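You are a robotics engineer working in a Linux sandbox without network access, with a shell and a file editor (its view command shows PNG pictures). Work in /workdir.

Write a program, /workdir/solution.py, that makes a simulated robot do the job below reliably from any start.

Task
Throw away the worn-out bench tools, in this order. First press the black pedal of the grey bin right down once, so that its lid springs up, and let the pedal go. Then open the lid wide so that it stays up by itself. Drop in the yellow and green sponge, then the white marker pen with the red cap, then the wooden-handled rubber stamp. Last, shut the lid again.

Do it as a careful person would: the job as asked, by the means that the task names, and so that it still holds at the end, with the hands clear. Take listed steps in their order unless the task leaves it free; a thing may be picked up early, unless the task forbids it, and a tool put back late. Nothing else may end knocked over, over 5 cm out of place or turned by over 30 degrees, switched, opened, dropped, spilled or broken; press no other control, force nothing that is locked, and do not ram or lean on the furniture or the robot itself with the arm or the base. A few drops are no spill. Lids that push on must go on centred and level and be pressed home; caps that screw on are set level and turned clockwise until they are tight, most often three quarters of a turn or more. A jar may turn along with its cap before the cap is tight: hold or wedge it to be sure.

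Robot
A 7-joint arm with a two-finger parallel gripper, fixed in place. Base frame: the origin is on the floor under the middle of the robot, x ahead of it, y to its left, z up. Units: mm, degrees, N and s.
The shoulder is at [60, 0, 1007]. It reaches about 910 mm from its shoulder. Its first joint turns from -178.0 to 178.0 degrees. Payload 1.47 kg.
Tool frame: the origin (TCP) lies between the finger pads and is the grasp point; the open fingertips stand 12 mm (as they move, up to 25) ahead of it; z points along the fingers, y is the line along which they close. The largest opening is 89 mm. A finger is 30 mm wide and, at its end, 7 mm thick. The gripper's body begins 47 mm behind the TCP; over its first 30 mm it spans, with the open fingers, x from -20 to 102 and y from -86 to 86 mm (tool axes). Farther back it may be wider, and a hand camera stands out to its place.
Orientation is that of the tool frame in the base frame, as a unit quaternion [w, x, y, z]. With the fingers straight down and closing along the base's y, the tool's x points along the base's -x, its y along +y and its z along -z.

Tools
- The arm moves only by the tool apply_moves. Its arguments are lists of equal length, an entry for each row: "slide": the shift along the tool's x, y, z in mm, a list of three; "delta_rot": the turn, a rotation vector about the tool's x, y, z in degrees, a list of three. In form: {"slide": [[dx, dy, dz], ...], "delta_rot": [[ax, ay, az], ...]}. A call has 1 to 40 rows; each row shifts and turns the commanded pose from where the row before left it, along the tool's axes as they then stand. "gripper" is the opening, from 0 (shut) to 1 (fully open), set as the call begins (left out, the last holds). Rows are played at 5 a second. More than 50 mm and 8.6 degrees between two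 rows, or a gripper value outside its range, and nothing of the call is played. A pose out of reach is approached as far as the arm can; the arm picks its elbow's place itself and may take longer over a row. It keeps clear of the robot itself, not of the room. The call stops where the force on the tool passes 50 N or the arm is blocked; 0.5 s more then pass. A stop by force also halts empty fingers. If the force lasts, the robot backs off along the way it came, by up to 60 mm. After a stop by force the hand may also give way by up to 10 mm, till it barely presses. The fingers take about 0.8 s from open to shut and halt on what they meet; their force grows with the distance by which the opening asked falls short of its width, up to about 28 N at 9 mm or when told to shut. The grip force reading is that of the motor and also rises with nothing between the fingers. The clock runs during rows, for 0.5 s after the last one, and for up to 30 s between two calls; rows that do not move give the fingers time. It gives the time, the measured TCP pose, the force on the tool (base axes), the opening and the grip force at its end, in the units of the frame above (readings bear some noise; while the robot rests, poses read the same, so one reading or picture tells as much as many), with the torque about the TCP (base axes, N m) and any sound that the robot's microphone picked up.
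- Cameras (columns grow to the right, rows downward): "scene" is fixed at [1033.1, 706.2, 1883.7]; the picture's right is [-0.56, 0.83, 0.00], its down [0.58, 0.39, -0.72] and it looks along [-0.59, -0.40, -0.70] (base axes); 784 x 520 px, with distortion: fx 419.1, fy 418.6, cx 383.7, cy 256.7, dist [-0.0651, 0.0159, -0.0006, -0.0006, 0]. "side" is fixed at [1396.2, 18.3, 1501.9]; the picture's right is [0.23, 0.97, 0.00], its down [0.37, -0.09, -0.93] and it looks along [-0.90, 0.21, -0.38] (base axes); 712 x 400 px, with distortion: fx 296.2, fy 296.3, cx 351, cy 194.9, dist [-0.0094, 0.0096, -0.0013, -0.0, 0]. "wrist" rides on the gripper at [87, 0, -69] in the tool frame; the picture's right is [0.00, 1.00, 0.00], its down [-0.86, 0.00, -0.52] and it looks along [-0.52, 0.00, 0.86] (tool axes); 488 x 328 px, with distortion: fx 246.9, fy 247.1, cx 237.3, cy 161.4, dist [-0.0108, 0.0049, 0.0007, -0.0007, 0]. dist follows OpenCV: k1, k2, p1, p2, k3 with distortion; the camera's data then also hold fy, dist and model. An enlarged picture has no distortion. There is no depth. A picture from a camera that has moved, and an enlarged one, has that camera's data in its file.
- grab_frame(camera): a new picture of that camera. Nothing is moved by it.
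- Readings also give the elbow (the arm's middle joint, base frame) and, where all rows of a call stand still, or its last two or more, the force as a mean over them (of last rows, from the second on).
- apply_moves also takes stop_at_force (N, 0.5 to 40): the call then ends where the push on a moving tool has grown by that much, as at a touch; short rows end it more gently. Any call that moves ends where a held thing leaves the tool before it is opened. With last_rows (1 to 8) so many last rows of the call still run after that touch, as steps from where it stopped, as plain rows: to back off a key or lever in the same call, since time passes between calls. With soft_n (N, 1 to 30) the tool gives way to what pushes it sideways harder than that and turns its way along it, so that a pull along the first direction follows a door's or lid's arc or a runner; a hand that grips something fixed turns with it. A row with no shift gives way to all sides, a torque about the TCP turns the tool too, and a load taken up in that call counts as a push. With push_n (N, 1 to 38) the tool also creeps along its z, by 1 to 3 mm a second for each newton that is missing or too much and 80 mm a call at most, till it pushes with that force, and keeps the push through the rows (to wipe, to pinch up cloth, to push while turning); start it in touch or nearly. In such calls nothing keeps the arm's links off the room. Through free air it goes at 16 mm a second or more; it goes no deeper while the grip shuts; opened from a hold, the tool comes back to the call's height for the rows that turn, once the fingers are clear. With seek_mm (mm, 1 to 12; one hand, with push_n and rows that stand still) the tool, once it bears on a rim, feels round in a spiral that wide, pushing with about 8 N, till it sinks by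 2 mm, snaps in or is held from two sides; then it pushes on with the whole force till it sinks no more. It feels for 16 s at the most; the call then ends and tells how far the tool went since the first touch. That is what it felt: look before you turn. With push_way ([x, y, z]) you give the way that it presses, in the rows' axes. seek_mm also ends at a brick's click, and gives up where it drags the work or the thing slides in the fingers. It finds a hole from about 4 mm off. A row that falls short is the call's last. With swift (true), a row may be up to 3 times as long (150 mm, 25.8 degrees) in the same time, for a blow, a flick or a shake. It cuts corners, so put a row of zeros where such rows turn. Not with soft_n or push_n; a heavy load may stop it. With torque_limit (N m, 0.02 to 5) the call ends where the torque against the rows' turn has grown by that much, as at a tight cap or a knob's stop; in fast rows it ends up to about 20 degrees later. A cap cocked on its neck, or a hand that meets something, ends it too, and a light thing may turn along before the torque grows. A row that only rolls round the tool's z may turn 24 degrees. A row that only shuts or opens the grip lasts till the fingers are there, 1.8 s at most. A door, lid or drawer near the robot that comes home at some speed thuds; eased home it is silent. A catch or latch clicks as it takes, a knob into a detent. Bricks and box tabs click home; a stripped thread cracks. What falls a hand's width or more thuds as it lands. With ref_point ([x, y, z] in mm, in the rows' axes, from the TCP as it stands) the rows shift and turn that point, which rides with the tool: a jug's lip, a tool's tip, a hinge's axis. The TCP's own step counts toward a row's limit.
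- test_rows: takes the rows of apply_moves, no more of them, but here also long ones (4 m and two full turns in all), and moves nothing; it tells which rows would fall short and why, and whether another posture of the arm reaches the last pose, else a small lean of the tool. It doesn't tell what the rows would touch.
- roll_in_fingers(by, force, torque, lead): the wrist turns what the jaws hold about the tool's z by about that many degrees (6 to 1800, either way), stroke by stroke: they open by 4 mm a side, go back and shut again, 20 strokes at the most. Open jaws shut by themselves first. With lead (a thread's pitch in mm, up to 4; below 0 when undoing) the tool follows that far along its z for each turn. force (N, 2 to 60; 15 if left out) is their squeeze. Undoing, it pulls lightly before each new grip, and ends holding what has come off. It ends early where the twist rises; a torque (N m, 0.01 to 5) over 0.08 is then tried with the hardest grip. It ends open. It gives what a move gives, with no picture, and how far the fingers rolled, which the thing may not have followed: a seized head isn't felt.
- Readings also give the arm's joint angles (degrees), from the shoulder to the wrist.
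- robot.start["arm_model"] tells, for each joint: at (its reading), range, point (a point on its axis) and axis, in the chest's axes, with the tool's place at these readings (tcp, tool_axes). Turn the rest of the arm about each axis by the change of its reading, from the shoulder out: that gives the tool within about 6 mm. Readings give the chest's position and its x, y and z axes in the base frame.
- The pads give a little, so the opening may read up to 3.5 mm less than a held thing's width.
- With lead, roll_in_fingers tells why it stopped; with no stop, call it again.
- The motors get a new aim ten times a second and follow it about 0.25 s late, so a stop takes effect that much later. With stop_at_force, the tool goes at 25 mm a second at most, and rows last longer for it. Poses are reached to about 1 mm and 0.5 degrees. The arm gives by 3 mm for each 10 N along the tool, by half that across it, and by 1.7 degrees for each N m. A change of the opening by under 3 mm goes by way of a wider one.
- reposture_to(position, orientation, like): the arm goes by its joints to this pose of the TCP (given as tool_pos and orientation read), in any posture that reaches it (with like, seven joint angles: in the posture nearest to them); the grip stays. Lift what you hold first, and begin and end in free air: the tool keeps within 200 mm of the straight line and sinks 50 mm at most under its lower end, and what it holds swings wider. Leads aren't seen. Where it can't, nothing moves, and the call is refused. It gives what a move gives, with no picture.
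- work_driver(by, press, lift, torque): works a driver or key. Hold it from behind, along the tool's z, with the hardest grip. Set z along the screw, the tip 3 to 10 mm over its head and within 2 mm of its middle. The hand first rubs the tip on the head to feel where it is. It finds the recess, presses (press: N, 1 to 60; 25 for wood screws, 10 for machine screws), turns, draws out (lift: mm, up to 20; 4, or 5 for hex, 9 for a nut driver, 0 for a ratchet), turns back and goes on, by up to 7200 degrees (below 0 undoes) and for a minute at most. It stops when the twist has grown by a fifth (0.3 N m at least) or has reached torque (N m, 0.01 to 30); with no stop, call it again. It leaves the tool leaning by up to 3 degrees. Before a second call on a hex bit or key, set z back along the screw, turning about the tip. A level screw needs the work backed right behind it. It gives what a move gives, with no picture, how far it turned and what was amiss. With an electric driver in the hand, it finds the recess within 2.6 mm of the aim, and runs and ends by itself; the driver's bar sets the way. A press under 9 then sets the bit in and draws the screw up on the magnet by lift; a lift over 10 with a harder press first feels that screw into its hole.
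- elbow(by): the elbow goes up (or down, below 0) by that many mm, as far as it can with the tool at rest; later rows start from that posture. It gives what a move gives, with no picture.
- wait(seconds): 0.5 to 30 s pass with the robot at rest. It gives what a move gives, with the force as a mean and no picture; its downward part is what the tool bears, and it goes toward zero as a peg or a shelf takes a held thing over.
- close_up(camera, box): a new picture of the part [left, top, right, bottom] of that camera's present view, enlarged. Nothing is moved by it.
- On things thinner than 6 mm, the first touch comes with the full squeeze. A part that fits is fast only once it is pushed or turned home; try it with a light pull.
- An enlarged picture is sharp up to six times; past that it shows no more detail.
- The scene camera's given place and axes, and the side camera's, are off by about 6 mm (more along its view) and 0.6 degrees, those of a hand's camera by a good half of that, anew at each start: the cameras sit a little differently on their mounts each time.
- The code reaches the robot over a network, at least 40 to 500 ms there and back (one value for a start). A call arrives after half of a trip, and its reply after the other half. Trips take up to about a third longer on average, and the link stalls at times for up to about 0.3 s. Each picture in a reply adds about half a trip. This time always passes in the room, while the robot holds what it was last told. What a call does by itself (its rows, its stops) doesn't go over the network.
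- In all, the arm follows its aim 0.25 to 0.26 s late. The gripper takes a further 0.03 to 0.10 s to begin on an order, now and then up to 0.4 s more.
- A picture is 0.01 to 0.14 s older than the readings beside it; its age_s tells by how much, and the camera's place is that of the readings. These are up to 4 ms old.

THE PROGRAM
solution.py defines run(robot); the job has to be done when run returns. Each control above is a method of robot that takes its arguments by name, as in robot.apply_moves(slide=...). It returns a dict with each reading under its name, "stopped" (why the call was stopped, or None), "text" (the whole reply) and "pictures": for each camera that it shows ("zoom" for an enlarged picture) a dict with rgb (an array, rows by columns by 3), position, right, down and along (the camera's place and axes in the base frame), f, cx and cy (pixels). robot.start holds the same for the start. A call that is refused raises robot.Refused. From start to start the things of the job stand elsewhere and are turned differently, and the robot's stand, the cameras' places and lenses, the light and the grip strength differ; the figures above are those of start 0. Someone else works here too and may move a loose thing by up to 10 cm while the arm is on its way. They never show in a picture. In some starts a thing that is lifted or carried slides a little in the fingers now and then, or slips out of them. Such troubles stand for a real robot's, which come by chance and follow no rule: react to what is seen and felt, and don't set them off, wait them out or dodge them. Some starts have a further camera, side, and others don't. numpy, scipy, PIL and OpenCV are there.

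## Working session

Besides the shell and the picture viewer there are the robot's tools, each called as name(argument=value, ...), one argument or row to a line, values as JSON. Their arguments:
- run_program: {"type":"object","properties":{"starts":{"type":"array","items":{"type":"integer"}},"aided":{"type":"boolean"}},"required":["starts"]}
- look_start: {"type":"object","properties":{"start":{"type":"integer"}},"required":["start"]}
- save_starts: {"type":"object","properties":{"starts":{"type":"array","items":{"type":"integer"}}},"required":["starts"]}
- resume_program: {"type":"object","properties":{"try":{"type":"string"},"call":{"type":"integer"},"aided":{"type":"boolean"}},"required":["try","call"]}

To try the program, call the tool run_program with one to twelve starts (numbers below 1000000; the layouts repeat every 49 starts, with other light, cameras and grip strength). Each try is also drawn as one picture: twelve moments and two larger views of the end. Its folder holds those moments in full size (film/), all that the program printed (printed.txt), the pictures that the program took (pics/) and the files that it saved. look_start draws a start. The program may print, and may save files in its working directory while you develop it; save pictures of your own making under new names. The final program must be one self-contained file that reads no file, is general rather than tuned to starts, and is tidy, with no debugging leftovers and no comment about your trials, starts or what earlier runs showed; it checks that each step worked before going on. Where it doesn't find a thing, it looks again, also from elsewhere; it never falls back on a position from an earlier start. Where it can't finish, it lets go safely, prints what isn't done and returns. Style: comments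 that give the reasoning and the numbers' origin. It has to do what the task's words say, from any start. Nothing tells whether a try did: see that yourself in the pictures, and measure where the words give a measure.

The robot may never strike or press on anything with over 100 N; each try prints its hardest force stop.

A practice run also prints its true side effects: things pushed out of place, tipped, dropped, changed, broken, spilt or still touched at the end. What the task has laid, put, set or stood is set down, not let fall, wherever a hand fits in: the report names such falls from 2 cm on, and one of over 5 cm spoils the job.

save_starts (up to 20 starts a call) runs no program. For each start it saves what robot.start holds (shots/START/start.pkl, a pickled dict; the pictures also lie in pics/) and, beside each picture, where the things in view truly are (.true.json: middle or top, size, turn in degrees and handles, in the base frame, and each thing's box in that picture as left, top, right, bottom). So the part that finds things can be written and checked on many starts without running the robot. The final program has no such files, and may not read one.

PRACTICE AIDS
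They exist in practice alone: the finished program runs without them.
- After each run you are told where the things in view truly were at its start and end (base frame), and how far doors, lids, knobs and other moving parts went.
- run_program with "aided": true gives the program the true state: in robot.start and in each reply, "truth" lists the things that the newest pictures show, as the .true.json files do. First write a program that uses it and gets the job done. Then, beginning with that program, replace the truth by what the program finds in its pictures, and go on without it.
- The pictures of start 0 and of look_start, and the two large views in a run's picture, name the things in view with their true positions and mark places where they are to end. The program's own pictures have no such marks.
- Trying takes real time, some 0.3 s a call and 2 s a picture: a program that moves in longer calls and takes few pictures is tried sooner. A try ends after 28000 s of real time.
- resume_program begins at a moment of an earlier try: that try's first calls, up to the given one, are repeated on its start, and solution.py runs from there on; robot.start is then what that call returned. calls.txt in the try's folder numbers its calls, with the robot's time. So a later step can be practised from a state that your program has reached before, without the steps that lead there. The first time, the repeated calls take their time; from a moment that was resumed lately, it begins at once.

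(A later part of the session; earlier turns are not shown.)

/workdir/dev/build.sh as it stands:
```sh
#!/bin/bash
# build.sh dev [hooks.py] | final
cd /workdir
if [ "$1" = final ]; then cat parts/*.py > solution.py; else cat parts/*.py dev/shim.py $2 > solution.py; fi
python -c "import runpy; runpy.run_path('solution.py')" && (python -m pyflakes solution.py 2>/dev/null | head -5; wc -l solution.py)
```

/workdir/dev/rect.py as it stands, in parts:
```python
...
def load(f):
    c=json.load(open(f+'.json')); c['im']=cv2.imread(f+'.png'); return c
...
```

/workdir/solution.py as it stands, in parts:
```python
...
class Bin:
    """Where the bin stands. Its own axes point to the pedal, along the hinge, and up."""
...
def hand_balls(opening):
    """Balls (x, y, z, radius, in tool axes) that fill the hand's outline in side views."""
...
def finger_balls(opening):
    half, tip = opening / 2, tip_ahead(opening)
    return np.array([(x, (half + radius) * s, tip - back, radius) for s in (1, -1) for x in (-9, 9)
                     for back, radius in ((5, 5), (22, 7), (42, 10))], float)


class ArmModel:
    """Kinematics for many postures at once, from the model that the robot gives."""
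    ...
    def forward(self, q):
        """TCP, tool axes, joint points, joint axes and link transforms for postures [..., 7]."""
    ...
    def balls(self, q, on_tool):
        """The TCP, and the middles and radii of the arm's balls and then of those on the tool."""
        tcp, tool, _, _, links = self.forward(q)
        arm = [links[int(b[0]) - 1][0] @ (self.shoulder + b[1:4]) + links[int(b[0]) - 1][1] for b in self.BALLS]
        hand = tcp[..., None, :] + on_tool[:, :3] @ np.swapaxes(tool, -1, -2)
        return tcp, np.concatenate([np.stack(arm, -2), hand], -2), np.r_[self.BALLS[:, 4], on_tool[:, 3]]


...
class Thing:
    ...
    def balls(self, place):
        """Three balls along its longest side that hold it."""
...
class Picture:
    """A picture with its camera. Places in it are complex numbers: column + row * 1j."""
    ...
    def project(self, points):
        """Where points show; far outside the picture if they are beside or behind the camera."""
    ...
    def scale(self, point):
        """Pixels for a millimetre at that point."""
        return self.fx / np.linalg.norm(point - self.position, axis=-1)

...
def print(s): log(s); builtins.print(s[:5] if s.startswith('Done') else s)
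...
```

```bash
cd /workdir; cat parts/65_binsight.py parts/70_thingsight.py
```

```text
# ---------------------------------------------------------------- seeing the bin
# An outline is (points, tangents): bits of the edges that a camera should see.

# The lid's profile, as radius and height.
DOME = np.array([(122.5, 0), (124, 11), (122, 18), (114, 24), (100, 29), (75, 36), (40, 40), (0, 41)], float)


def body_outline(feet, eye, angle):
    """The foot, the two sides and the top of bins that stand at feet [..., 3], as seen from eye."""
    feet = feet[..., None, :]
    distance = np.linalg.norm((eye - feet)[..., :2], axis=-1)
    facing = np.degrees(np.arccos(np.minimum(BIN_RADIUS / distance, 1)))
    heights = np.linspace(30, BIN_HEIGHT - 30, 10)
    shares = np.r_[np.linspace(-0.9, 0.9, 16), np.repeat([-1, 1], 10), np.zeros(36)]
    angles = bearing(eye - feet) + facing * shares + np.r_[np.zeros(36), np.arange(5, 360, 10)]
    out = np.stack([cos(angles), sin(angles), 0 * angles], -1)
    # The wall is 2.5 mm slimmer than the rim and the mouth 8 mm; it ends on a dark ring, 25 mm high.
    radii = BIN_RADIUS - np.repeat([2.5, 8 if angle else 0], 36)
    heights = np.r_[np.full(16, 25), heights, heights, np.full(36, BIN_HEIGHT)]
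    points = feet + out * radii[:, None] + UP * heights[:, None]
    tangents = np.cross(UP, out)
    tangents[..., 16:36, :] = UP
    if not angle:
        # Of the dome's profile, the point that stands out most across the line of sight makes the outline.
        out, sight = out[..., 36:, :], eye - points[..., 36:, :]
        across = np.stack([np.maximum(sight[..., 2], 1), -(sight * out).sum(-1)], -1)
        radius, height = np.moveaxis(DOME[(across @ DOME.T).argmax(-1)], -1, 0)
        points[..., 36:, :] += out * (radius - BIN_RADIUS)[..., None] + UP * height[..., None]
    return points, tangents


def ledge(near, far, half_width, height):
    """The front edge and the two side edges of the pedal or the tab."""
    front = [(far, y, height) for y in np.linspace(-0.7, 0.7, 6) * half_width]
    sides = [(x, s * half_width, height) for s in (1, -1) for x in np.linspace(near, far - 0.3 * (far - near), 5)]
    return np.array(front + sides), np.array([Y] * len(front) + [X] * len(sides))


def parts_outline(pedal_bin, angle):
    """The pedal and the tab, and the edge of a lid that is up: they tell which way the bin faces."""
    middle, axes = pedal_bin.lid_frame(angle)
    pedal = ledge(BIN_RADIUS + 12, PEDAL_OUT + 2, PEDAL_HALF_WIDTH + 2, PEDAL_TOP - 2)
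    lid = ledge(BIN_RADIUS + 2, TAB_OUT - 1, TAB_HALF_WIDTH + 1, TAB_TOP + 1)
    if angle:
        out = turn(UP, np.arange(5, 360, 10)) @ X
        lid = np.concatenate([lid, [BIN_RADIUS * out, np.cross(UP, out)]], 1)
    return (np.vstack([pedal_bin.foot + pedal[0] @ pedal_bin.axes.T, middle + lid[0] @ axes.T]),
            np.vstack([pedal[1] @ pedal_bin.axes.T, lid[1] @ axes.T]))


def unhidden(pedal_bin, angle, eye, points):
    """Which points the bin itself doesn't hide from the eye."""
    steps = np.minimum(np.arange(4, 450, 1.5), np.linalg.norm(eye - points, axis=-1)[:, None])
    rays = points[:, None] + steps[..., None] * unit(eye - points)[:, None]
    return (pedal_bin.distance(rays, angle) > -3.2).all(-1)


def bin_scores(picture, feet, angle):
    """How much the picture looks like a bin at each of these feet: the outline, round something grey."""
    points, tangents = body_outline(feet, picture.position, angle)
    inside = picture.project(0.75 * points + 0.25 * points.mean(-2, keepdims=True))
    coloured = ramp(np.hypot(picture.redness, picture.blueness), 0.2, 0.4) * picture.seen
    return (picture.support(points, tangents) - picture.sample(coloured, inside)).mean(-1)


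def grid(middle, reach, step):
    """Points on the bench round the middle."""
    x, y = np.mgrid[-reach:reach + 1:step, -reach:reach + 1:step].reshape(2, -1)
    return np.column_stack([middle[0] + x, middle[1] + y, BENCH + 0 * x])[np.hypot(x, y) <= reach]


def search_bin(picture, middle, reach):
    """The likeliest foot of the bin near the middle, its lid's angle (shut or standing), and its score."""
    found = []
    for angle in (0, LID_STOP):
        feet = grid(middle, reach, 10)
        feet = grid(feet[bin_scores(picture, feet, angle).argmax()], 14, 2)
        scores = bin_scores(picture, feet, angle)
        found.append((feet[scores.argmax()], angle, scores.max()))
    return max(found, key=lambda sighting: sighting[2])


def parts_score(pictures, pedal_bin, angle):
    """The number of bits of the pedal, the tab and the raised lid that the pictures bear out."""
    points, tangents = parts_outline(pedal_bin, angle)
    return sum(picture.support(points, tangents) @ unhidden(pedal_bin, angle, picture.position, points)
               for picture in pictures)


def fit_bin(pictures, pedal_bin, angle, correction, with_parts):
    """Fits the bin to pictures of the wrist camera, and with it that camera's seat on its mount.

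    The two can be told apart as the hand is turned differently for each picture.
    """
    # The mount is stated to be off by a good 3 mm and 0.3 degrees. The bin is as good as free.
    expected, spread = np.r_[pedal_bin.place, np.zeros(6)], np.array([100, 100, 20, 3, 3, 4, 0.3, 0.3, 0.3])
    values = np.r_[pedal_bin.place, correction]
    for reach in (5, 4, 3, 2, 2):
        pedal_bin, matches = Bin(*values[:3]), []
        for picture in pictures:
            picture.correct(values[3:])
            points, tangents = np.concatenate([body_outline(pedal_bin.foot, picture.position, angle)]
                                              + [parts_outline(pedal_bin, angle)] * with_parts, 1)
            spots, normals = picture.trace(points, tangents)
            # Each bit is matched with the strongest edge of its direction within about reach pixels.
            offsets = np.arange(-2 * reach, 2 * reach + 0.1, 0.25)
            edges = picture.sample(picture.edges, spots[:, None] + normals[:, None] * offsets)
            strength = (edges / normals[:, None] ** 2).real * np.exp(-(offsets / reach) ** 2 / 2)
            spots = spots + normals * offsets[strength.argmax(-1)]
            trust = ramp((picture.sample(picture.lines * picture.seen, spots) / normals ** 2).real, 0.1, 0.8)
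            trust *= unhidden(pedal_bin, angle, picture.position, points)
            matches.append((picture, (points - pedal_bin.foot) @ pedal_bin.axes, spots, normals, trust))

        def misfit(trial):
            moved, errors = Bin(*trial[:3]), [(trial - expected) / spread]
            for picture, points, spots, normals, trust in matches:
                picture.correct(trial[3:])
                off = ((picture.project(moved.foot + points @ moved.axes.T) - spots) / normals).real
                errors.append(trust * off / np.sqrt(1 + (2 * off / reach) ** 2))    # wrong matches count little
            return np.concatenate(errors)

        values = optimize.least_squares(misfit, values, x_scale=np.minimum(spread, 3), max_nfev=20).x
    misfit(values)
    return Bin(*values[:3]), values[3:]


# ---------------------------------------------------------------- seeing the things

def draw(patch, thing, place):
    """A window round the thing and, for each of its colours, its mask there; None if the patch doesn't hold it."""
    middle, axes = thing.pose(place)
    parts = sorted(thing.parts, key=lambda part: -np.linalg.norm(middle + axes @ part[1].mean(0) - patch.position))
    shown = [patch.project(middle + points @ axes.T) for _, points in parts]
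    shown = [np.column_stack([spots.real, spots.imag]) for spots in shown]
    low, high = np.vstack(shown).min(0).astype(int) - 7, np.vstack(shown).max(0).astype(int) + 8
    if low.min() < 0 or (high > patch.shape[::-1]).any():
        return None
    # Drawn four times as large and shrunk, so that the masks follow the place smoothly.
    masks = {colour: np.zeros(4 * (high - low)[::-1], np.float32) for colour, _ in parts}
    for (colour, _), spots in zip(parts, shown):
        hull = cv2.convexHull(np.int32(4 * (spots - low) + 2))
        for other, mask in masks.items():
            cv2.fillConvexPoly(mask, hull, float(other == colour))
    return (np.s_[low[1]:high[1], low[0]:high[0]],
            {colour: cv2.resize(mask, None, fx=0.25, fy=0.25, interpolation=cv2.INTER_AREA)
             for colour, mask in masks.items()})


def likeness(patch, thing, place):
    """From 0 to 1: how well the patch bears out the thing at that place, in its colours and its outline."""
    drawn = draw(patch, thing, place)
    if drawn is None:
        return 0.0
    window, masks = drawn
    seen, whole = patch.seen[window], sum(masks.values())
    overlap = weights = outline = 0
    for colour, mask in masks.items():
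        mask, found = cv2.GaussianBlur(mask, (0, 0), 0.9), patch.colours[colour][window] * seen
        outline = outline + (cv2.Sobel(mask, -1, 1, 0) + 1j * cv2.Sobel(mask, -1, 0, 1)) ** 2 * seen
        # By the root of its area, a small part still counts, and one that faces away doesn't.
        weight = np.sqrt(mask.sum())
        # A telling colour beside the thing speaks against it. White hardly does: floor, cards and bin are white too.
        stray = np.maximum(found - mask * seen, 0).sum() * (1 if colour in thing.cues else 0.2)
        overlap += weight * np.minimum(mask, found).sum() / ((mask * seen).sum() + stray + 1)
        weights += weight
    traced = (patch.lines[window] * outline.conj()).real.sum() / (abs(outline).sum() + 1)
    in_sight = ramp((whole * seen).sum() / whole.sum(), 0.1, 0.7)
    return float(in_sight * np.sqrt(overlap / weights * ramp(traced, -0.2, 1)))


def refine(patch, thing, place):
    """The likeliest place close to the given one, and its likeness."""
    return climb(lambda trial: likeness(patch, thing, trial), place, (5, 5, 8, 0, 0), 4)


def put_at(picture, thing, spot, yaw, height, rest):
    """The place at which the thing's telling colours show at that spot."""
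    middle, axes = thing.pose((0, 0, yaw, height, rest))
    cue = middle + axes @ thing.cue_middle
    return np.array([*(picture.on_bench(spot, cue[2] - BENCH) - cue)[:2], yaw, height, rest])


def sightings(picture, thing, middle, reach, heights=(0,)):
    """Places of the thing within reach of the middle, with their likeness, best first.

    Each blot of its telling colours that is of about the right size gives one.
    """
    mask = np.uint8(sum(picture.colours[colour] for colour in thing.cues) * picture.seen > 0.55)
    mask = cv2.morphologyEx(mask, cv2.MORPH_CLOSE, np.ones((3, 3)))
    _, _, stats, centres = cv2.connectedComponentsWithStats(mask)
    found = []
    for pixels, spot in zip(stats[1:, cv2.CC_STAT_AREA], centres[1:] @ [1, 1j]):
        point = picture.on_bench(spot, np.mean(heights) + 15)
        if point is None or np.linalg.norm((point - middle)[:2]) > reach:
            continue
        if pixels < 8 or not 0.2 < pixels / picture.scale(point) ** 2 / thing.cue_area < 3:
            continue
        patch = picture.patch(point)
        rough = [put_at(picture, thing, spot, *lie)
                 for lie in itertools.product(range(0, 360, 15), heights, range(len(thing.rests)))]
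        scores = np.array([likeness(patch, thing, place) for place in rough])
        if scores.max() > 0.25:
            tries = [refine(patch, thing, rough[i]) for i in np.argsort(-scores)[:4 * len(heights)]]
            found.append(max(tries, key=lambda tried: tried[1]))
    return sorted(found, key=lambda sighting: -sighting[1])
```

```bash
cd /workdir; cat parts/80_job.py
```

```text
# ---------------------------------------------------------------- the job

# Scores that count as seen. The bin scores 0.5 or more, other things under 0.4. To the wrist camera a thing's
# likeness is over 0.7 and a look-alike's under 0.6; the fixed cameras only give hints, which it then checks.
BIN_SEEN, THING_SEEN_NEAR, THING_SEEN_FAR = 0.42, 0.64, 0.57
ATTEMPTS = 7


class Job:
    """The steps of the job. Each looks or feels whether it worked, and raises Trouble if it didn't."""

    def __init__(self, robot):
        self.robot, self.clutter = robot, Clutter()
        self.arm = Arm(robot, self.clutter)
        self.fixed = sorted(set(robot.start["pictures"]) - {"wrist"})
        self.correction = np.zeros(6)       # of the wrist camera's seat on its mount
        self.bin_known = False
        self.watch = None                   # a fixed camera that sees the bin, and where it sees its foot
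        self.places = {}                    # where things were last seen on the bench
        self.handled, self.released = set(), set()
        self.way_back = None                # to where the load was picked up, and the opening that fits there
        for camera, data in robot.start["pictures"].items():
            self.develop(camera, data)

    # ------------------------------------------------------------ looking

    def develop(self, camera, data):
        picture = Picture(data)
        if camera == "wrist":
            picture.correct(self.correction)
        picture.hide(self.arm.own_balls())
        self.clutter.see(picture)
        return picture

    def take(self, camera="wrist"):
        return self.develop(camera, self.robot.grab_frame(camera=camera)["pictures"][camera])

    def approach(self, ways, *how, target=None, avoid=()):
        """Goes to the beginning of the best way, clear of all the things but the target."""
        self.arm.avoid = [*avoid, *(ball for thing, place in self.places.items() if thing is not target
                                    for ball in thing.balls(place))]
        self.arm.approach(ways, *how)

    def look(self, ways, avoid=()):
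        self.approach(ways, avoid=avoid)
        return self.take()

    def views(self, near):
        """Cameras and their pictures: the fixed ones, then the wrist's from all over the bench, nearest first."""
        for camera in self.fixed:
            yield camera, self.take(camera)
        # From 520 mm the wrist camera covers 600 mm or more, so each spot shows from several sides.
        spots = grid(self.arm.model.shoulder + self.arm.random.uniform(-100, 100, 3), 840, 280)
        spots[:, 2] = near[2]
        for spot in sorted(filter(self.clutter.near_bench, spots), key=lambda spot: np.linalg.norm(spot - near)):
            with contextlib.suppress(Trouble):
                yield "wrist", self.look(ways_to_look(spot, -self.arm.outward(spot), (520, 440), (85, 70, 55),
                                                      (0, -45, 45)))

    def sight(self, camera, picture, thing):
        """Notes where the picture shows the thing outside the bin, and tells if it does."""
        heights = (0, 12, 24, 36) if thing in self.handled else (0,)     # it may have fallen on something
        found = sightings(picture, thing, self.arm.model.shoulder, REACH, heights)
        if thing in self.places:
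            found.append(refine(picture.patch(thing.middle(self.places[thing])), thing, self.places[thing]))
        least = THING_SEEN_NEAR if camera == "wrist" else THING_SEEN_FAR
        found = [(place, score) for place, score in found
                 if score > least and np.linalg.norm(place[:2] - self.arm.bin.foot[:2]) > BIN_RADIUS]
        if found:
            self.places[thing] = max(found, key=lambda sighting: sighting[1])[0]
            for *middle, radius in thing.balls(self.places[thing]):
                self.clutter.forget(middle, radius + Clutter.CELL)
        return bool(found)

    # ------------------------------------------------------------ the bin

    def find_bin(self):
        """Makes sure that the bin's place is known, and notes the things that show meanwhile."""
        if self.bin_known:
            return
        shoulder = self.arm.model.shoulder
        for camera, picture in self.views(shoulder):
            foot, _, score = search_bin(picture, shoulder, REACH)
            close_ups = self.measure_bin(foot) if score > BIN_SEEN else []
            if close_ups:
                self.bin_known, self.watch = True, (camera, foot) if camera in self.fixed else None
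                for thing in (thing for thing in THINGS if thing not in self.handled):
                    if not any(self.sight("wrist", close_up, thing) for close_up in close_ups):
                        self.sight(camera, picture, thing)
                return
        raise Trouble("the bin isn't to be seen")

    def measure_bin(self, foot):
        """Measures the bin in three wrist pictures and returns them; none if they don't bear it out."""
        arm = self.arm
        arm.bin = Bin(*foot[:2], arm.bin.place[2])
        ways = ways_to_look(arm.bin.mouth - 40 * UP, -arm.outward(foot), (380, 320), (55, 45, 65), range(-50, 51, 25))
        # From afar it may be misplaced by some 40 mm, so the hand keeps out of a ball that much wider.
        pictures = [self.look(ways, avoid=[(*(arm.bin.mouth - 100 * UP), np.hypot(BIN_RADIUS, 100) + 40)])]
        foot, lid, score = search_bin(pictures[0], foot, 130)
        if score < BIN_SEEN:
            return []
        body, correction = fit_bin(pictures, Bin(*foot[:2], 0), lid, self.correction, False)
        arm.lid, arm.bin = lid, max((Bin(*body.foot[:2], yaw) for yaw in range(0, 360, 2)),
                                    key=lambda turned: parts_score(pictures, turned, lid))
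        for side in (25, -25):
            ways = ways_to_look(arm.bin.mouth - 70 * UP + 70 * arm.bin.front, turn(UP, side) @ arm.bin.front,
                                (340, 290, 240), (50, 40, 60, 70), range(-60, 61, 20))
            # The hand is best rolled the other way round than it was for the last picture.
            pictures.append(self.look([(dislike + 1.5 * tools[0][:, 1] @ arm.pose[1][:, 1], tcps, tools)
                                       for dislike, tcps, tools in ways]))
            arm.bin, correction = fit_bin(pictures, arm.bin, lid, correction, True)
        # Of the 32 bits of the pedal and the tab, a picture shows 15 or more, and up to 11 by chance.
        if parts_score(pictures, arm.bin, lid) < 11 * len(pictures):
            return []
        self.correction = correction
        self.clutter.forget(arm.bin.foot, PEDAL_OUT + 1.5 * Clutter.CELL)
        return pictures

    @contextlib.contextmanager
    def at_bin(self, ways, *how):
        """Begins a movement at the bin, if that still stands where it did. After trouble it is measured anew."""
        self.approach(ways, *how)
        self.bin_known = False
        if self.watch:
            camera, mark = self.watch
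            foot, _, score = search_bin(self.take(camera), mark, 130)
            # The same camera finds an unmoved bin again within 12 mm, even behind the arm.
            if score > BIN_SEEN and np.linalg.norm(foot - mark) > 18:
                self.arm.bin = Bin(*(self.arm.bin.place + foot - mark))
                raise Trouble("the bin has been moved")
        yield self.arm.way
        self.bin_known = True

    def look_at_lid(self):
        """The lid's angle as seen from in front. Left to itself, it is either shut or stands nearly upright."""
        arm, pedal_bin = self.arm, self.arm.bin
        arm.lid = None
        picture = self.look(ways_to_look(pedal_bin.mouth + 70 * UP - 60 * pedal_bin.front, pedal_bin.front,
                                         (400, 340, 290), (40, 30, 50, 60), range(-50, 51, 25)))
        shut, standing = (bin_scores(picture, pedal_bin.foot, angle) for angle in (0, LID_STOP))
        if max(shut, standing) < BIN_SEEN:
            self.bin_known = False
            self.find_bin()
        elif shut > standing:
            arm.lid = 0
        else:
            # The angle is good to 3 degrees, so a lid that seems to be that near its stop is at it.
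            angle = max(range(60, 101), key=lambda trial: parts_score([picture], pedal_bin, trial))
            arm.lid = LID_STOP if angle > LID_STOP - 6 else angle
        return arm.lid

    def press_pedal(self):
        arm = self.arm
        with self.at_bin(ways_to_press(arm.bin), np.array([0, 0, 0, LID_BY_PEDAL]), 0, False) as (tcps, tools):
            arm.along(np.s_[:2], 25, stop_at_force=5)
            _, over, on, down = tcps
            # The arm gives by 3 mm for 10 N. The pedal takes under 13 N on its way, so 19 N means its stop.
            arm.sounds = ""
            arm.follow([on, down - 7 * UP], tools[:2], 15, stop_at_force=35)
            for _ in range(5):
                if arm.force[2] < 19:
                    arm.follow([arm.aim[0] - 3 * UP], tools[:1], 8)
            pressed = "click" in arm.sounds or (arm.force[2] >= 19 and abs(arm.pose[0][2] - down[2]) < 7)
            # The lid sinks as the pedal rises, and slowest where it comes home.
            for tcp, speed in ((on - 11 * UP, 12), (on + 2 * UP, 1.5), (over, 30), (tcps[0], 100)):
                arm.follow([tcp], tools[:1], speed)
            if not pressed:
                raise Trouble("the pedal didn't go right down")

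    def open_lid(self):
        arm = self.arm
        if self.look_at_lid() > LID_STANDS:
            return
        with self.at_bin(ways_to_open(arm.bin), OPENING, FORK, False):
            arm.lid = None
            arm.along(np.s_[:2], 25, stop_at_force=5)
            arm.along(np.s_[2:-3], 70)
            arm.along(np.s_[-3:-2], 25)
            arm.along(np.s_[-2:], 70)
        if self.look_at_lid() <= LID_STANDS:
            self.bin_known = False
            raise Trouble("the lid doesn't stay up")

    def shut_lid(self):
        arm = self.arm
        if arm.lid:
            with self.at_bin(ways_to_shut(arm.bin, arm.lid), shutting(arm.lid), FORK, False):
                arm.lid = None
                arm.along(np.s_[:2], 25, stop_at_force=8)
                arm.along(np.s_[2:-3], 60)
                arm.along(np.s_[-3:-1], 9)      # eased home, it doesn't thud
                arm.along(np.s_[-1:], 80)
        if self.look_at_lid():
            self.bin_known = False
            raise Trouble("the lid is still up")

    # ------------------------------------------------------------ the things

    def hover(self, thing, backs):
        """Takes the hand over the thing's noted place, and tells if the thing shows from there."""
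        place = self.places[thing]
        ways = ways_to_grasp(thing, place, self.arm.outward(thing.middle(place)), backs)
        self.approach(ways, None, thing.opening, target=thing)
        return self.sight("wrist", self.take(), thing)

    def find(self, thing):
        """Looks for the thing until the wrist camera shows it from close by, and tells if it does."""
        def confirmed():
            with contextlib.suppress(Trouble):
                if self.hover(thing, (200, 120)):
                    return True
            del self.places[thing]
            return False

        near = thing.middle(self.places[thing]) if thing in self.places else self.arm.bin.foot
        return (thing in self.places and confirmed()) or any(
            self.sight(camera, picture, thing) and confirmed() for camera, picture in self.views(near))

    def pick_up(self, thing):
        arm, planned = self.arm, self.places[thing]
        if not self.hover(thing, (90, 0)) or moved(planned, self.places[thing]):
            raise Trouble("it isn't where it was seen")
        place = self.places[thing]
        tcps, tools = arm.way
        tcps += thing.middle(place) - thing.middle(planned)
        arm.along(np.s_[:], 25, stop_at_force=6)
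        # It may have been moved even now. Between the fingers, its likeness is 0.55 or more.
        now, score = refine(self.take().patch(thing.middle(place)), thing, place)
        if score < 0.4 or moved(place, now):
            arm.back_out()
            raise Trouble("it isn't between the fingers")
        self.handled.add(thing)
        del self.places[thing]
        # It is lifted straight up at first, and on till it can swing round without touching the bench.
        arm.way = np.array([tcps[0] + 50 * UP, arm.aim[0] + 25 * UP, arm.aim[0]]), tools[[0, 0, 0]]
        arm.load = (*((thing.middle(place) - arm.aim[0]) @ tools[0]), thing.radius)
        self.way_back = (0, *arm.way), thing.opening
        arm.grip(thing.squeeze * thing.widths(place)[1].min(), 8)
        if not (arm.holds() and arm.back_out() and arm.holds()):
            arm.release(thing.opening)
            raise Trouble("the fingers didn't keep hold of it")

    def let_go(self):
        """Sets what the fingers still hold back where it lay."""
        arm = self.arm
        if arm.load and arm.holds():
            way, opening = self.way_back
            arm.load = (0, 0, 0, 0)     # it did fit there, even if the ball round it doesn't
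            self.approach([way], None, opening)
            arm.follow(*arm.way, 25, stop_at_force=4)
            arm.release(opening)
        arm.load = None

    def in_bin(self, thing):
        """Looks into the bin for the thing's colours."""
        foot = self.arm.bin.foot
        picture = self.look(ways_to_look(foot, -self.arm.outward(foot), (480, 530), (85, 80, 75), (0, -45, 45)))
        # No bench shows in there, so any green is the scourer. Things lie about 45 mm over the bench.
        cues = sum(picture.colours["green" if cue == "scourer" else cue] for cue in thing.cues)
        area = 4 * picture.sample(cues * picture.seen, picture.project(grid(foot, 115, 2) + 45 * UP)).sum()
        # A thing shows 0.4 of its blot or more; the other things add under 0.2.
        return area > 0.3 * thing.cue_area

    def throw_away(self, thing):
        arm = self.arm
        if not arm.lid:
            self.open_lid()
        if thing in self.handled and self.in_bin(thing):      # it may have slipped over the mouth
            return
        if not self.find(thing):
            if thing in self.released:      # let go inside the bin and nowhere outside: it lies under the others
                return
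            raise Trouble("it isn't to be seen")
        self.pick_up(thing)
        with self.at_bin(ways_to_drop(arm.bin, arm.outward(arm.bin.foot), arm.load)):
            arm.along(np.s_[:], 25, stop_at_force=6)
            if arm.holds():
                self.released.add(thing)
            arm.release(OPEN)
        if not self.in_bin(thing):
            raise Trouble("it isn't to be seen in the bin")

    # ------------------------------------------------------------ the whole

    def steps(self):
        return [("press the pedal", self.press_pedal), ("open the lid", self.open_lid),
                *((f"drop in the {thing.name}", functools.partial(self.throw_away, thing)) for thing in THINGS),
                ("shut the lid", self.shut_lid)]

    def insist(self, step):
        """Tries a step until it works; returns the last trouble if it never does."""
        for _ in range(ATTEMPTS):
            try:
                self.let_go()
                self.find_bin()
                step()
                return None
            except (Trouble, self.robot.Refused) as trouble:
                last = trouble
        with contextlib.suppress(Trouble, self.robot.Refused):
            self.let_go()
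        return last


def run(robot):
    job = Job(robot)
    steps = job.steps()
    for done, (name, step) in enumerate(steps):
        trouble = job.insist(step)
        if trouble:
            print(f"Couldn't {name}: {trouble}. Not done: {', '.join(left for left, _ in steps[done:])}.")
            return
    print("Done: the three things are in the bin and its lid is shut.")
```

```bash
cd /workdir; cat dev/shim.py; cat dev/h_shift.py; grep -n -B12 -A8 "STOP" runs/019_start3066/log.txt | cut -c1-230 | tail -70
```

```text
# ======== development shim
import pickle,time,builtins,traceback
LINES=[]; TAGS=['start']
np.set_printoptions(precision=1,suppress=True,linewidth=200)
def log(*a,show=False):
    LINES.append(' '.join(map(str,a)))
    if show: builtins.print(LINES[-1][:160])
class Spy:
    def __init__(s,robot):
        s.r=robot; s.start=robot.start; s.Refused=robot.Refused; s.data=[]; s.t=0; s.take(robot.start); s.ref=0; s.heard=[]
    def take(s,r):
        if 'grip_width' in r: s.width=r['grip_width']; s.read={k:r[k] for k in ('tool_pos','orientation','joint angles')}; s.t=r['time']
        for k,c in r.get('pictures',{}).items():
            log('  PIC',len(s.data),k)
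            s.data.append(dict(tag=TAGS[-1],cam=k,pic={**c,'rgb':cv2.imencode('.png',c['rgb'])[1]},truth={},width=s.width,read=s.read))
    def __getattr__(s,n):
        def f(**kw):
            try: r=getattr(s.r,n)(**kw)
            except s.Refused as e: s.ref+=1; log('REFUSED',n,e,np.array(kw.get('position',0))); raise
            s.take(r)
            if n=='test_rows':
                if 'fall short' in r['text']: log('SHORT',TAGS[-1],r['text'],show=True)
            elif 'tool_pos' in r and n!='grab_frame':
                log('  ',TAGS[-1],n[:5],r['time'],np.array(r['tool_pos']),'F',r['contact_force'],'w',r['grip_width'],'g',r['grip_force'],np.array(r['joint angles']).astype(int),'dq %.0f'%abs(np.array(r['joint angles'])-kw['like']).max() if 'like' in kw else '',r.get('heard',''))
                if r.get('heard'): s.heard.append(TAGS[-1][:5]+':'+r['heard'])
                if r['stopped']: log('STOP',TAGS[-1],r['time'],r['stopped'][:50],show=TAGS[-1]!='start')
            return r
        return f
def _tag(name):
    g=getattr(Job,name)
    def f(self,*a,**k):
        TAGS.append(name+''.join('_'+x.name[:6] for x in a if isinstance(x,Thing))); log('>',TAGS[-1])
        try:
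            r=g(self,*a,**k); log('<',TAGS[-1],len(r) if isinstance(r,list) else r)
            if name=='measure_bin': log('BIN',self.arm.bin.place,self.correction,'parts %.0f'%parts_score(r,self.arm.bin,self.arm.lid or 0))
            return r
        finally: TAGS.pop()
    setattr(Job,name,f)
for _n in 'find_bin measure_bin look_at_lid press_pedal open_lid shut_lid find pick_up in_bin throw_away'.split(): _tag(_n)
_s,_r,_b=sightings,refine,search_bin; _in=[0]
def sightings(p,t,*a):
    _in[0]=1; t0=time.time(); F=_s(p,t,*a); _in[0]=0; log('  SIGHT',t.name[:6],'%.1fs'%(time.time()-t0),*['%s %.2f'%f for f in F[:3]]); return F
def refine(p,t,pl):
    r=_r(p,t,pl)
    if not _in[0]: log('  REFINE',t.name[:6],'%s %.2f'%r)
    return r
def search_bin(p,m,reach):
    r=_b(p,m,reach); log('  SEARCH',reach,'%s %s %.2f'%r,'off %.0f'%np.linalg.norm((r[0]-m)[:2])); return r
def _init(self,*a): Exception.__init__(self,*a); log('TROUBLE',TAGS[-1],*a,show=True)
Trouble.__init__=_init
_run=run
def print(s): log(s); builtins.print(s[:5] if s.startswith('Done') else s)
#HOOKS
def run(robot):
    robot=Spy(robot)
    try: _run(robot)
    except Exception: log(traceback.format_exc()); raise
    finally:
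        builtins.print('t',robot.t,'refused',robot.ref,*[h for h in robot.heard if not h.startswith('throw')])
        pickle.dump(robot.data,open('data.pkl','wb')); open('log.txt','w').write('\n'.join(LINES))
# falsifies the bin's place once before each movement at the bin
_seen=set(); _rng=np.random.default_rng(int(time.time()))
def _shift(self,key):
    if key in _seen: return
    _seen.add(key); d=turn(UP,_rng.uniform(0,360))@X*_rng.uniform(25,45); tell=_rng.random()<.3
    self.arm.bin=Bin(*(self.arm.bin.place+d)); log('test: shift',key,d@self.arm.bin.axes,tell,show=True)
    if tell: self.watch=self.watch[0],self.watch[1]+d
def _hook(name,after):
    g=getattr(Job,name)
    def f(self,*a):
        if not after: _shift(self,name)
        r=g(self,*a)
        if after: _shift(self,name)
        return r
    setattr(Job,name,f)
_hook('press_pedal',0); _hook('look_at_lid',1); _hook('pick_up',1); _hook('shut_lid',0)
332-   shut_lid repos 383.2 [  41.9  677.8 1250.4] F [0.1, 0.4, -0.3] w 62.0 g 0.1 [  93   12   14   98 -119   66  -43] dq 1 
333-   shut_lid repos 385.1 [  -7.4  741.5 1244.4] F [-1.0, 0.4, 0.4] w 62.0 g 0.1 [  78   33   42   83 -137   77  -90] dq 0 
334-   shut_lid wait 386.4 [  -7.5  741.3 1244.3] F [0.1, 0.2, -0.8] w 62.0 g 0.1 [  78   33   42   83 -137   77  -90]  
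335-  PIC 41 scene
336-  SEARCH 130 [222.2 614.  760. ] 94.0 0.86 off 2
337-   shut_lid apply 391.5 [  63.3  750.  1257.4] F [-2.3, -0.4, 0.8] w 61.4 g 0.1 [  72   30   39   83 -138   70  -87]  
338-   shut_lid apply 399.5 [ 191.7  490.4 1188. ] F [0.0, 0.1, -0.2] w 62.2 g 0.0 [ -6  40 126 118 -93  97  -4]  thud
339-   shut_lid apply 406.8 [ 193.   480.5 1133.4] F [0.9, -2.4, 7.0] w 64.4 g 0.0 [ -11   46  127  131 -100   92    9]  
340-   shut_lid apply 408.6 [ 164.2  417.6 1129.1] F [-0.1, -0.8, -0.2] w 62.1 g 0.1 [-17  51 139 141 -94  99  11]  
341-> look_at_lid
342-   look_at_lid apply 410.2 [ 164.2  417.9 1129.1] F [-0.7, -0.9, 0.5] w 88.9 g 0.0 [-17  51 139 141 -94  99  11]  
343-   look_at_lid repos 412.1 [ 190.1  407.1 1086. ] F [-0.2, -1.4, 1.5] w 88.9 g 0.1 [-15  44 132 141 -92 104   5] dq 21 
344:STOP look_at_lid 412.1 the force on the tool passed its limit at 50 N (th
345-   look_at_lid wait 413.4 [ 190.   407.3 1086.1] F [0.2, -0.5, 1.0] w 88.9 g 0.4 [-15  44 132 141 -92 104   5]  
346-   look_at_lid repos 415.1 [ 189.3  406.6 1087.1] F [-0.3, -1.9, 1.2] w 88.9 g 0.3 [-14  43 132 139 -90 104   5] dq 45 
347:STOP look_at_lid 415.1 the force on the tool passed its limit at 55 N (th
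348-   look_at_lid wait 416.4 [ 189.2  406.8 1087.3] F [0.1, -1.4, 1.9] w 88.9 g 0.1 [-14  43 132 139 -90 104   4]  
349-   look_at_lid repos 418.5 [ 135.5  307.8 1104.3] F [-0.5, -0.3, 0.8] w 88.9 g 0.1 [  6  35 123 117 -55 133  -4] dq 1 
350-   look_at_lid repos 420.2 [  57.4  341.5 1065.1] F [0.3, -0.1, 0.1] w 88.9 g 0.1 [ 25  23  85  94 -19 121 -31] dq 1 
351-   look_at_lid repos 421.9 [   4.1  451.5 1187.8] F [0.9, 0.4, -0.1] w 88.9 g 0.0 [ 43  12  49  71  16 108 -58] dq 1 
352-   look_at_lid repos 424.0 [ 232.5  438.  1341.6] F [-0.4, -0.2, 1.0] w 88.9 g 0.0 [  41  -20    1  104   66   74 -111] dq 1 
353-   look_at_lid wait 425.3 [ 232.4  438.1 1341.6] F [-0.3, 0.5, -0.2] w 88.9 g 0.2 [  41  -20    1  104   66   74 -111]  
354-  PIC 42 wrist
355-> find_bin
```

```bash
cd /workdir; grep -n -B6 -A3 "left the tool" runs/019_start3138/log.txt | cut -c1-260 | tail -40; cat dev/widths.py; cat dev/show.py
```

```text
279-  REFINE sponge [ 826.8 -199.1  236.    12.     0. ] 0.91
280-   pick_up_sponge apply 272.3 [ 817.8 -201.4  807.5] F [0.0, -0.1, 0.0] w 88.9 g 0.1 [-19  63   2  52  15  44 -66]  
281-  PIC 34 wrist
282-  REFINE sponge [ 828.8 -198.    56.    12.     0. ] 0.63
283-   pick_up_sponge apply 275.3 [ 818.  -201.3  809.8] F [-1.4, 0.4, 2.0] w 46.1 g 2.6 [-19  63   2  52  15  44 -66]  
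284-   pick_up_sponge apply 276.5 [ 819.2 -201.7  831.6] F [-0.1, 0.3, 0.7] w 45.2 g 0.0 [-19  61   2  51  15  46 -65]  
285:STOP pick_up_sponge 276.5 stopped in row 4: the held thing left the tool; th
286-   pick_up_sponge wait 277.6 [ 818.2 -201.3  828.6] F [0.1, 0.7, -0.1] w 45.2 g 0.1 [-19  62   2  51  15  46 -65]  
287-   pick_up_sponge apply 279.8 [ 818.2 -201.3  828.5] F [-0.4, 0.3, 0.0] w 89.0 g 0.0 [-19  62   2  51  15  46 -65]  
288-   pick_up_sponge apply 282.3 [ 783.3 -212.7  937.4] F [0.0, -0.1, -0.4] w 89.0 g 0.0 [-21  46   2  61  14  53 -65]  
--
320-   pick_up_sponge apply 310.7 [ 819.9 -202.1  808.4] F [-0.7, -0.5, 2.4] w 46.0 g 3.2 [-19  64   3  50  13  45 -71]  
321-   pick_up_sponge apply 313.4 [ 786.  -211.2  941.4] F [0.0, 0.5, 0.0] w 45.5 g 1.3 [-20  47   1  59  15  54 -71]  
322-< pick_up_sponge None
323-   throw_away_sponge repos 315.6 [ 655.4 -126.6 1076.2] F [-0.2, 0.9, -0.3] w 45.5 g 1.3 [  7  33 -31  57  12  93 -57] dq 2 
324-   throw_away_sponge repos 316.9 [ 619.8   41.5 1255.3] F [-0.7, -0.6, -0.7] w 45.5 g 0.9 [ 21   9 -14  64  -9  86 -35] dq 1 
325-   throw_away_sponge repos 318.1 [ 625.8  113.2 1237.6] F [0.0, 3.0, -1.7] w 44.9 g 0.0 [ 21  17 -10  54  -3  93 -19] dq 19 thud
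326:STOP throw_away_sponge 318.1 the held thing left the tool; the commanded pose i
327-   throw_away_sponge wait 319.2 [ 625.6  107.4 1239.2] F [-0.2, 0.5, -0.7] w 44.9 g 0.0 [ 21  17 -10  54  -3  93 -20]  
328-TROUBLE throw_away_sponge it slipped out of the fingers
329-> find_bin
import glob,re,sys,numpy as np
for t,mx in (('sponge',80),('marker',40),('rubber',55)):
    out=[]; at=[]
    for f in sorted(glob.glob(f'runs/{sys.argv[1]}/log.txt')):
        s=open(f).read()
        w=[(float(m[2]),float(m[1])) for m in re.finditer(rf'(?:pick_up|throw_away)_{t} .* ([-\d.]+)\] w ([-\d.]+)',s) if float(m[2])<mx]
        if w: out.append(f'{w[0][0]:.0f}>{w[-1][0]:.0f}')
        at+=re.findall(rf'PIC \d+ wrist\n  REFINE {t}.* ([\d.]+)\n',s)
    print(t,' '.join(out),'| at',' '.join(sorted(at)[:5]))
import sys,pickle,cv2,numpy as np,glob,re
# show.py out cols W "run glob" tagregex camregex
out,cols,W,g,tag,cam=sys.argv[1:7]; cols=int(cols); W=int(W); H=W*2//3
ims=[]
for f in sorted(glob.glob(g+'/data.pkl')):
    for d in pickle.load(open(f,'rb')):
        if re.fullmatch(tag,d['tag']) and re.fullmatch(cam,d['cam']):
            im=cv2.resize(cv2.imdecode(d['pic']['rgb'],1)[...,::-1],(W,H),interpolation=cv2.INTER_AREA).copy()
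            cv2.putText(im,f.split('/')[-2][4:].replace('start','')+' '+d['tag'],(3,13),0,.45,(0,255,255),1); ims.append(im)
while len(ims)%cols: ims.append(ims[0]*0)
cv2.imwrite(out,np.vstack([np.hstack(ims[i:i+cols]) for i in range(0,len(ims),cols)]))
```

```bash
cd /workdir; for f in runs/01[5-9]*/log.txt; do echo -n "$(echo $f | cut -d/ -f2): "; grep -E "(pick_up|throw_away)_sponge (apply|repos|wait)" $f | sed -E 's/.* w ([0-9.]+) g ([0-9.]+).*/\1 \2/' | awk '$1<80{printf "%s/%s ",$1,$2}'; echo; done | cut -c1-420; ls runs/019_start3066 runs/019_start3066/film; grep -n "412\.\|415\." runs/019_start3066/calls.txt | cut -c1-700
```

```text
017_start3001: 48.0/8.1 47.2/6.6 47.6/7.8 46.6/6.2 46.6/6.2 46.6/6.2 46.6/5.9 46.6/6.0 46.6/6.0 
017_start3011: 46.2/6.6 45.4/5.0 46.1/4.1 45.6/2.7 45.6/2.3 45.6/3.4 45.6/2.5 45.6/3.0 45.6/2.3 
017_start3022: 46.8/8.7 46.2/6.6 46.4/8.0 46.0/6.5 46.0/5.9 46.0/6.6 46.0/6.3 46.0/6.8 46.0/6.2 46.0/6.5 
018_start3001: 48.0/8.1 47.2/6.9 47.4/7.8 47.3/6.3 47.3/6.2 47.3/5.6 47.3/6.3 47.3/5.9 47.3/6.3 
018_start3011: 46.5/6.9 45.1/5.6 46.3/5.2 46.1/3.8 46.1/3.6 46.1/3.5 46.1/4.1 46.1/3.7 46.1/4.0 
018_start3042: 47.3/8.6 46.9/6.8 47.4/8.1 46.8/6.3 46.8/6.0 46.8/5.9 46.8/6.4 46.8/6.0 46.8/5.8 
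019_start3066: 47.0/8.1 46.2/6.5 46.2/6.5 46.2/6.3 46.2/6.9 46.2/6.7 46.2/6.6 
019_start3101: 47.1/8.3 46.6/6.7 46.6/7.0 46.6/6.5 46.6/6.4 46.6/6.6 46.9/8.4 46.5/7.0 46.5/6.7 46.5/6.7 46.5/7.2 46.5/6.9 46.5/6.7 
019_start3113: 47.6/8.3 47.4/6.5 47.4/6.1 47.4/6.4 47.4/6.5 47.4/6.8 47.4/6.9 
019_start3138: 47.4/5.8 46.4/3.8 46.4/3.8 46.4/3.6 46.4/3.2 46.4/2.4 46.1/2.6 45.2/0.0 45.2/0.1 46.0/3.2 45.5/1.3 45.5/1.3 45.5/0.9 44.9/0.0 44.9/0.0 47.5/6.2 47.2/5.1 47.2/5.9 47.2/5.2 47.2/5.5 47.2/5.7 47.2/5.9 
runs/019_start3066:
calls.txt
data.pkl
film
film.png
log.txt
pics
printed.txt
solution.py

runs/019_start3066/film:
00_0s.png
01_19s.png
02_41s.png
03_81s.png
04_108s.png
05_137s.png
06_164s.png
07_201s.png
08_248s.png
09_323s.png
10_387s.png
11_450s.png
217:217 412.1 s reposture_to
219:219 415.1 s reposture_to
```

```bash
cd /workdir; cat > dev/tmp.py <<'E'
import runpy,pickle,numpy as np,cv2,glob
np.set_printoptions(precision=0,suppress=True,linewidth=200)
S=runpy.run_path('solution.py'); globals().update(S)
st=pickle.load(open(sorted(glob.glob('shots/*/start.pkl'))[0],'rb'))
D=pickle.load(open('runs/019_start3066/data.pkl','rb'))
print([(i,d['tag'],d['cam']) for i,d in enumerate(D)][-8:])
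# chest height from the start reading
m=ArmModel(st); q0=np.array(D[0]['read']['joint angles']); off=np.array(D[0]['read']['tool_pos'])-m.forward(q0)[0]; print('off',off)
st['chest position']=(np.array(st['chest position'])+off*[0,0,1]).tolist(); m=ArmModel(st); print(m.shoulder)
q=np.array([-15,44,132,141,-92,104,5.])+.5*np.sign([-15,44,132,141,-92,104,5.])
tcp,at,r=m.balls(q,np.vstack([hand_balls(89),finger_balls(89)]))
print(tcp,m.forward(q)[1].round(2).tolist())
b=Bin(222,614,-100)
for a,rr in zip(at,r): print(a,rr,'axisdist-125-r %.0f'%(np.hypot(*(a[:2]-[222,614]))-125-rr))
p=Picture({**D[41]['pic'],'rgb':cv2.imdecode(D[41]['pic']['rgb'],1)})
im=cv2.resize(p.rgb[...,::-1].astype('uint8'),None,fx=2,fy=2)
for a,rr in zip(at,r):
    s=p.project(a); cv2.circle(im,(int(2*s.real),int(2*s.imag)),int(2*rr*p.scale(a)),(0,0,255),1)
cv2.imwrite('dev/m.png',im)
E
python dev/tmp.py; grep -E "^BIN|test" runs/019_start3066/log.txt
```

```text
BIN [220.  583.7 275.5] [ 1.2  0.4  4.  -0.5  0.1  0.1] parts 79
test: shift press_pedal [ 2.3 40.4  0. ] False
BIN [220.4 584.  275.7] [ 1.5  0.5  4.5 -0.4  0.1 -0. ] parts 72
test: shift look_at_lid [ 32.3 -31.    0. ] False
BIN [220.1 584.1 275.7] [ 1.8  0.3  4.4 -0.4  0.   0. ] parts 73
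BIN [220.3 584.3 275.7] [ 1.9  0.6  4.8 -0.4  0.  -0.1] parts 81
test: shift pick_up [-43.7  -9.    0. ] False
test: shift shut_lid [ -4.1 -29.7   0. ] False
BIN [220.4 583.9 275.6] [ 1.1  0.4  4.4 -0.4  0.1  0. ] parts 82Traceback (most recent call last):
  File "/workdir/dev/tmp.py", line 6, in <module>
    print([(i,d['tag'],d['cam']) for i,d in enumerate(D)][-8:])
    ~~~~~^^^^^^^^^^^^^^^^^^^^^^^^^^^^^^^^^^^^^^^^^^^^^^^^^^^^^^
  File "solution.py", line 1424, in print
    def print(s): log(s); builtins.print(s[:5] if s.startswith('Done') else s)
                                                  ^^^^^^^^^^^^
AttributeError: 'list' object has no attribute 'startswith'
```

View /workdir/dev/m.png

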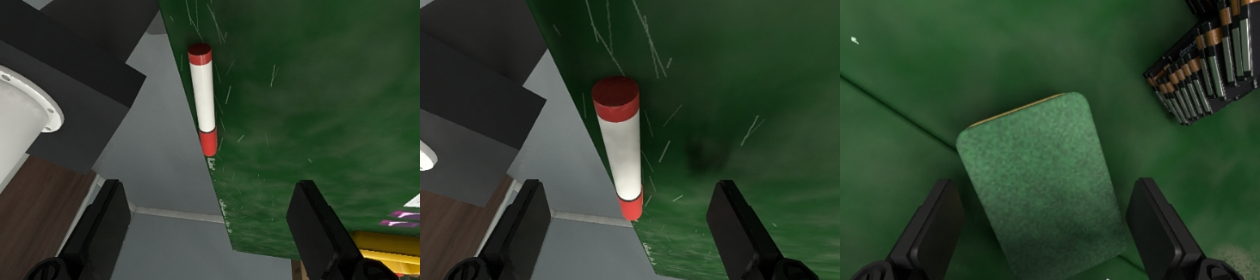

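```bash
cd /workdir; dev/build.sh final; sed -i 's/222,614,-100/220,584,275.6/; s/\[222,614\]/[220,584]/' dev/tmp.py; python dev/tmp.py
```

```text
1370 solution.py
[(39, 'throw_away_rubber', 'scene'), (40, 'in_bin_rubber', 'wrist'), (41, 'shut_lid', 'scene'), (42, 'look_at_lid', 'wrist'), (43, 'find_bin', 'scene'), (44, 'measure_bin', 'wrist'), (45, 'measure_bin', 'wrist'), (46, 'measure_bin', 'wrist')]
off [ 0. -1.  0.]
[  60.    0. 1007.]
[ 193.  406. 1087.] [[-0.48, 0.23, 0.85], [0.83, 0.44, 0.35], [-0.29, 0.87, -0.4]]
[ 188.  -36. 1143.] 55.0 axisdist-125-r 440
[ 229.  -22. 1252.] 58.0 axisdist-125-r 424
[ 282.   17. 1213.] 55.0 axisdist-125-r 390
[ 227.  121. 1253.] 58.0 axisdist-125-r 280
[ 186.  103. 1276.] 52.0 axisdist-125-r 306
[ 148.  139. 1262.] 47.0 axisdist-125-r 278
[ 109.  176. 1247.] 47.0 axisdist-125-r 250
[  76.  240. 1269.] 43.0 axisdist-125-r 205
[  33.  288. 1260.] 44.0 axisdist-125-r 181
[  19.  252. 1202.] 52.0 axisdist-125-r 211
[  15.  296. 1193.] 48.0 axisdist-125-r 180
[ 136.  382. 1114.] 22.0 axisdist-125-r 72
[  77.  455. 1093.] 21.0 axisdist-125-r 47
[  73.  418. 1112.] 15.0 axisdist-125-r 82
[ 133.  342. 1135.] 20.0 axisdist-125-r 112
[ 117.  335. 1143.] 20.0 axisdist-125-r 124
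[  39.  327. 1116.] 13.0 axisdist-125-r 177
[  45.  345. 1157.] 40.0 axisdist-125-r 131
[  11.  331. 1173.] 40.0 axisdist-125-r 163
[ -23.  317. 1189.] 40.0 axisdist-125-r 196
[ 143.  395. 1140.] 22.0 axisdist-125-r 57
[ 114.  381. 1147.] 30.0 axisdist-125-r 74
[  82.  365. 1154.] 37.0 axisdist-125-r 96
[ 150.  417. 1142.] 8.0 axisdist-125-r 48
[ 163.  394. 1150.] 8.0 axisdist-125-r 65
[ 169.  420. 1168.] 13.0 axisdist-125-r 33
[ 152.  415. 1182.] 12.0 axisdist-125-r 45
[ 129.  369. 1088.] 22.0 axisdist-125-r 87
[ 103.  361. 1107.] 30.0 axisdist-125-r 97
[  76.  352. 1128.] 37.0 axisdist-125-r 111
[ 130.  379. 1067.] 8.0 axisdist-125-r 91
[ 144.  356. 1076.] 8.0 axisdist-125-r 107
[ 137.  357. 1044.] 13.0 axisdist-125-r 103
[ 117.  347. 1048.] 12.0 axisdist-125-r 121
[ 215.  422. 1130.] 5.0 axisdist-125-r 32
[ 201.  417. 1138.] 7.0 axisdist-125-r 36
[ 185.  412. 1149.] 10.0 axisdist-125-r 41
[ 206.  437. 1124.] 5.0 axisdist-125-r 17
[ 192.  432. 1133.] 7.0 axisdist-125-r 22
[ 176.  427. 1144.] 10.0 axisdist-125-r 28
[ 192.  379. 1044.] 5.0 axisdist-125-r 77
[ 178.  372. 1049.] 7.0 axisdist-125-r 84
[ 160.  364. 1054.] 10.0 axisdist-125-r 93
[ 184.  394. 1038.] 5.0 axisdist-125-r 64
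[ 169.  387. 1043.] 7.0 axisdist-125-r 72
[ 151.  379. 1049.] 10.0 axisdist-125-r 81
```

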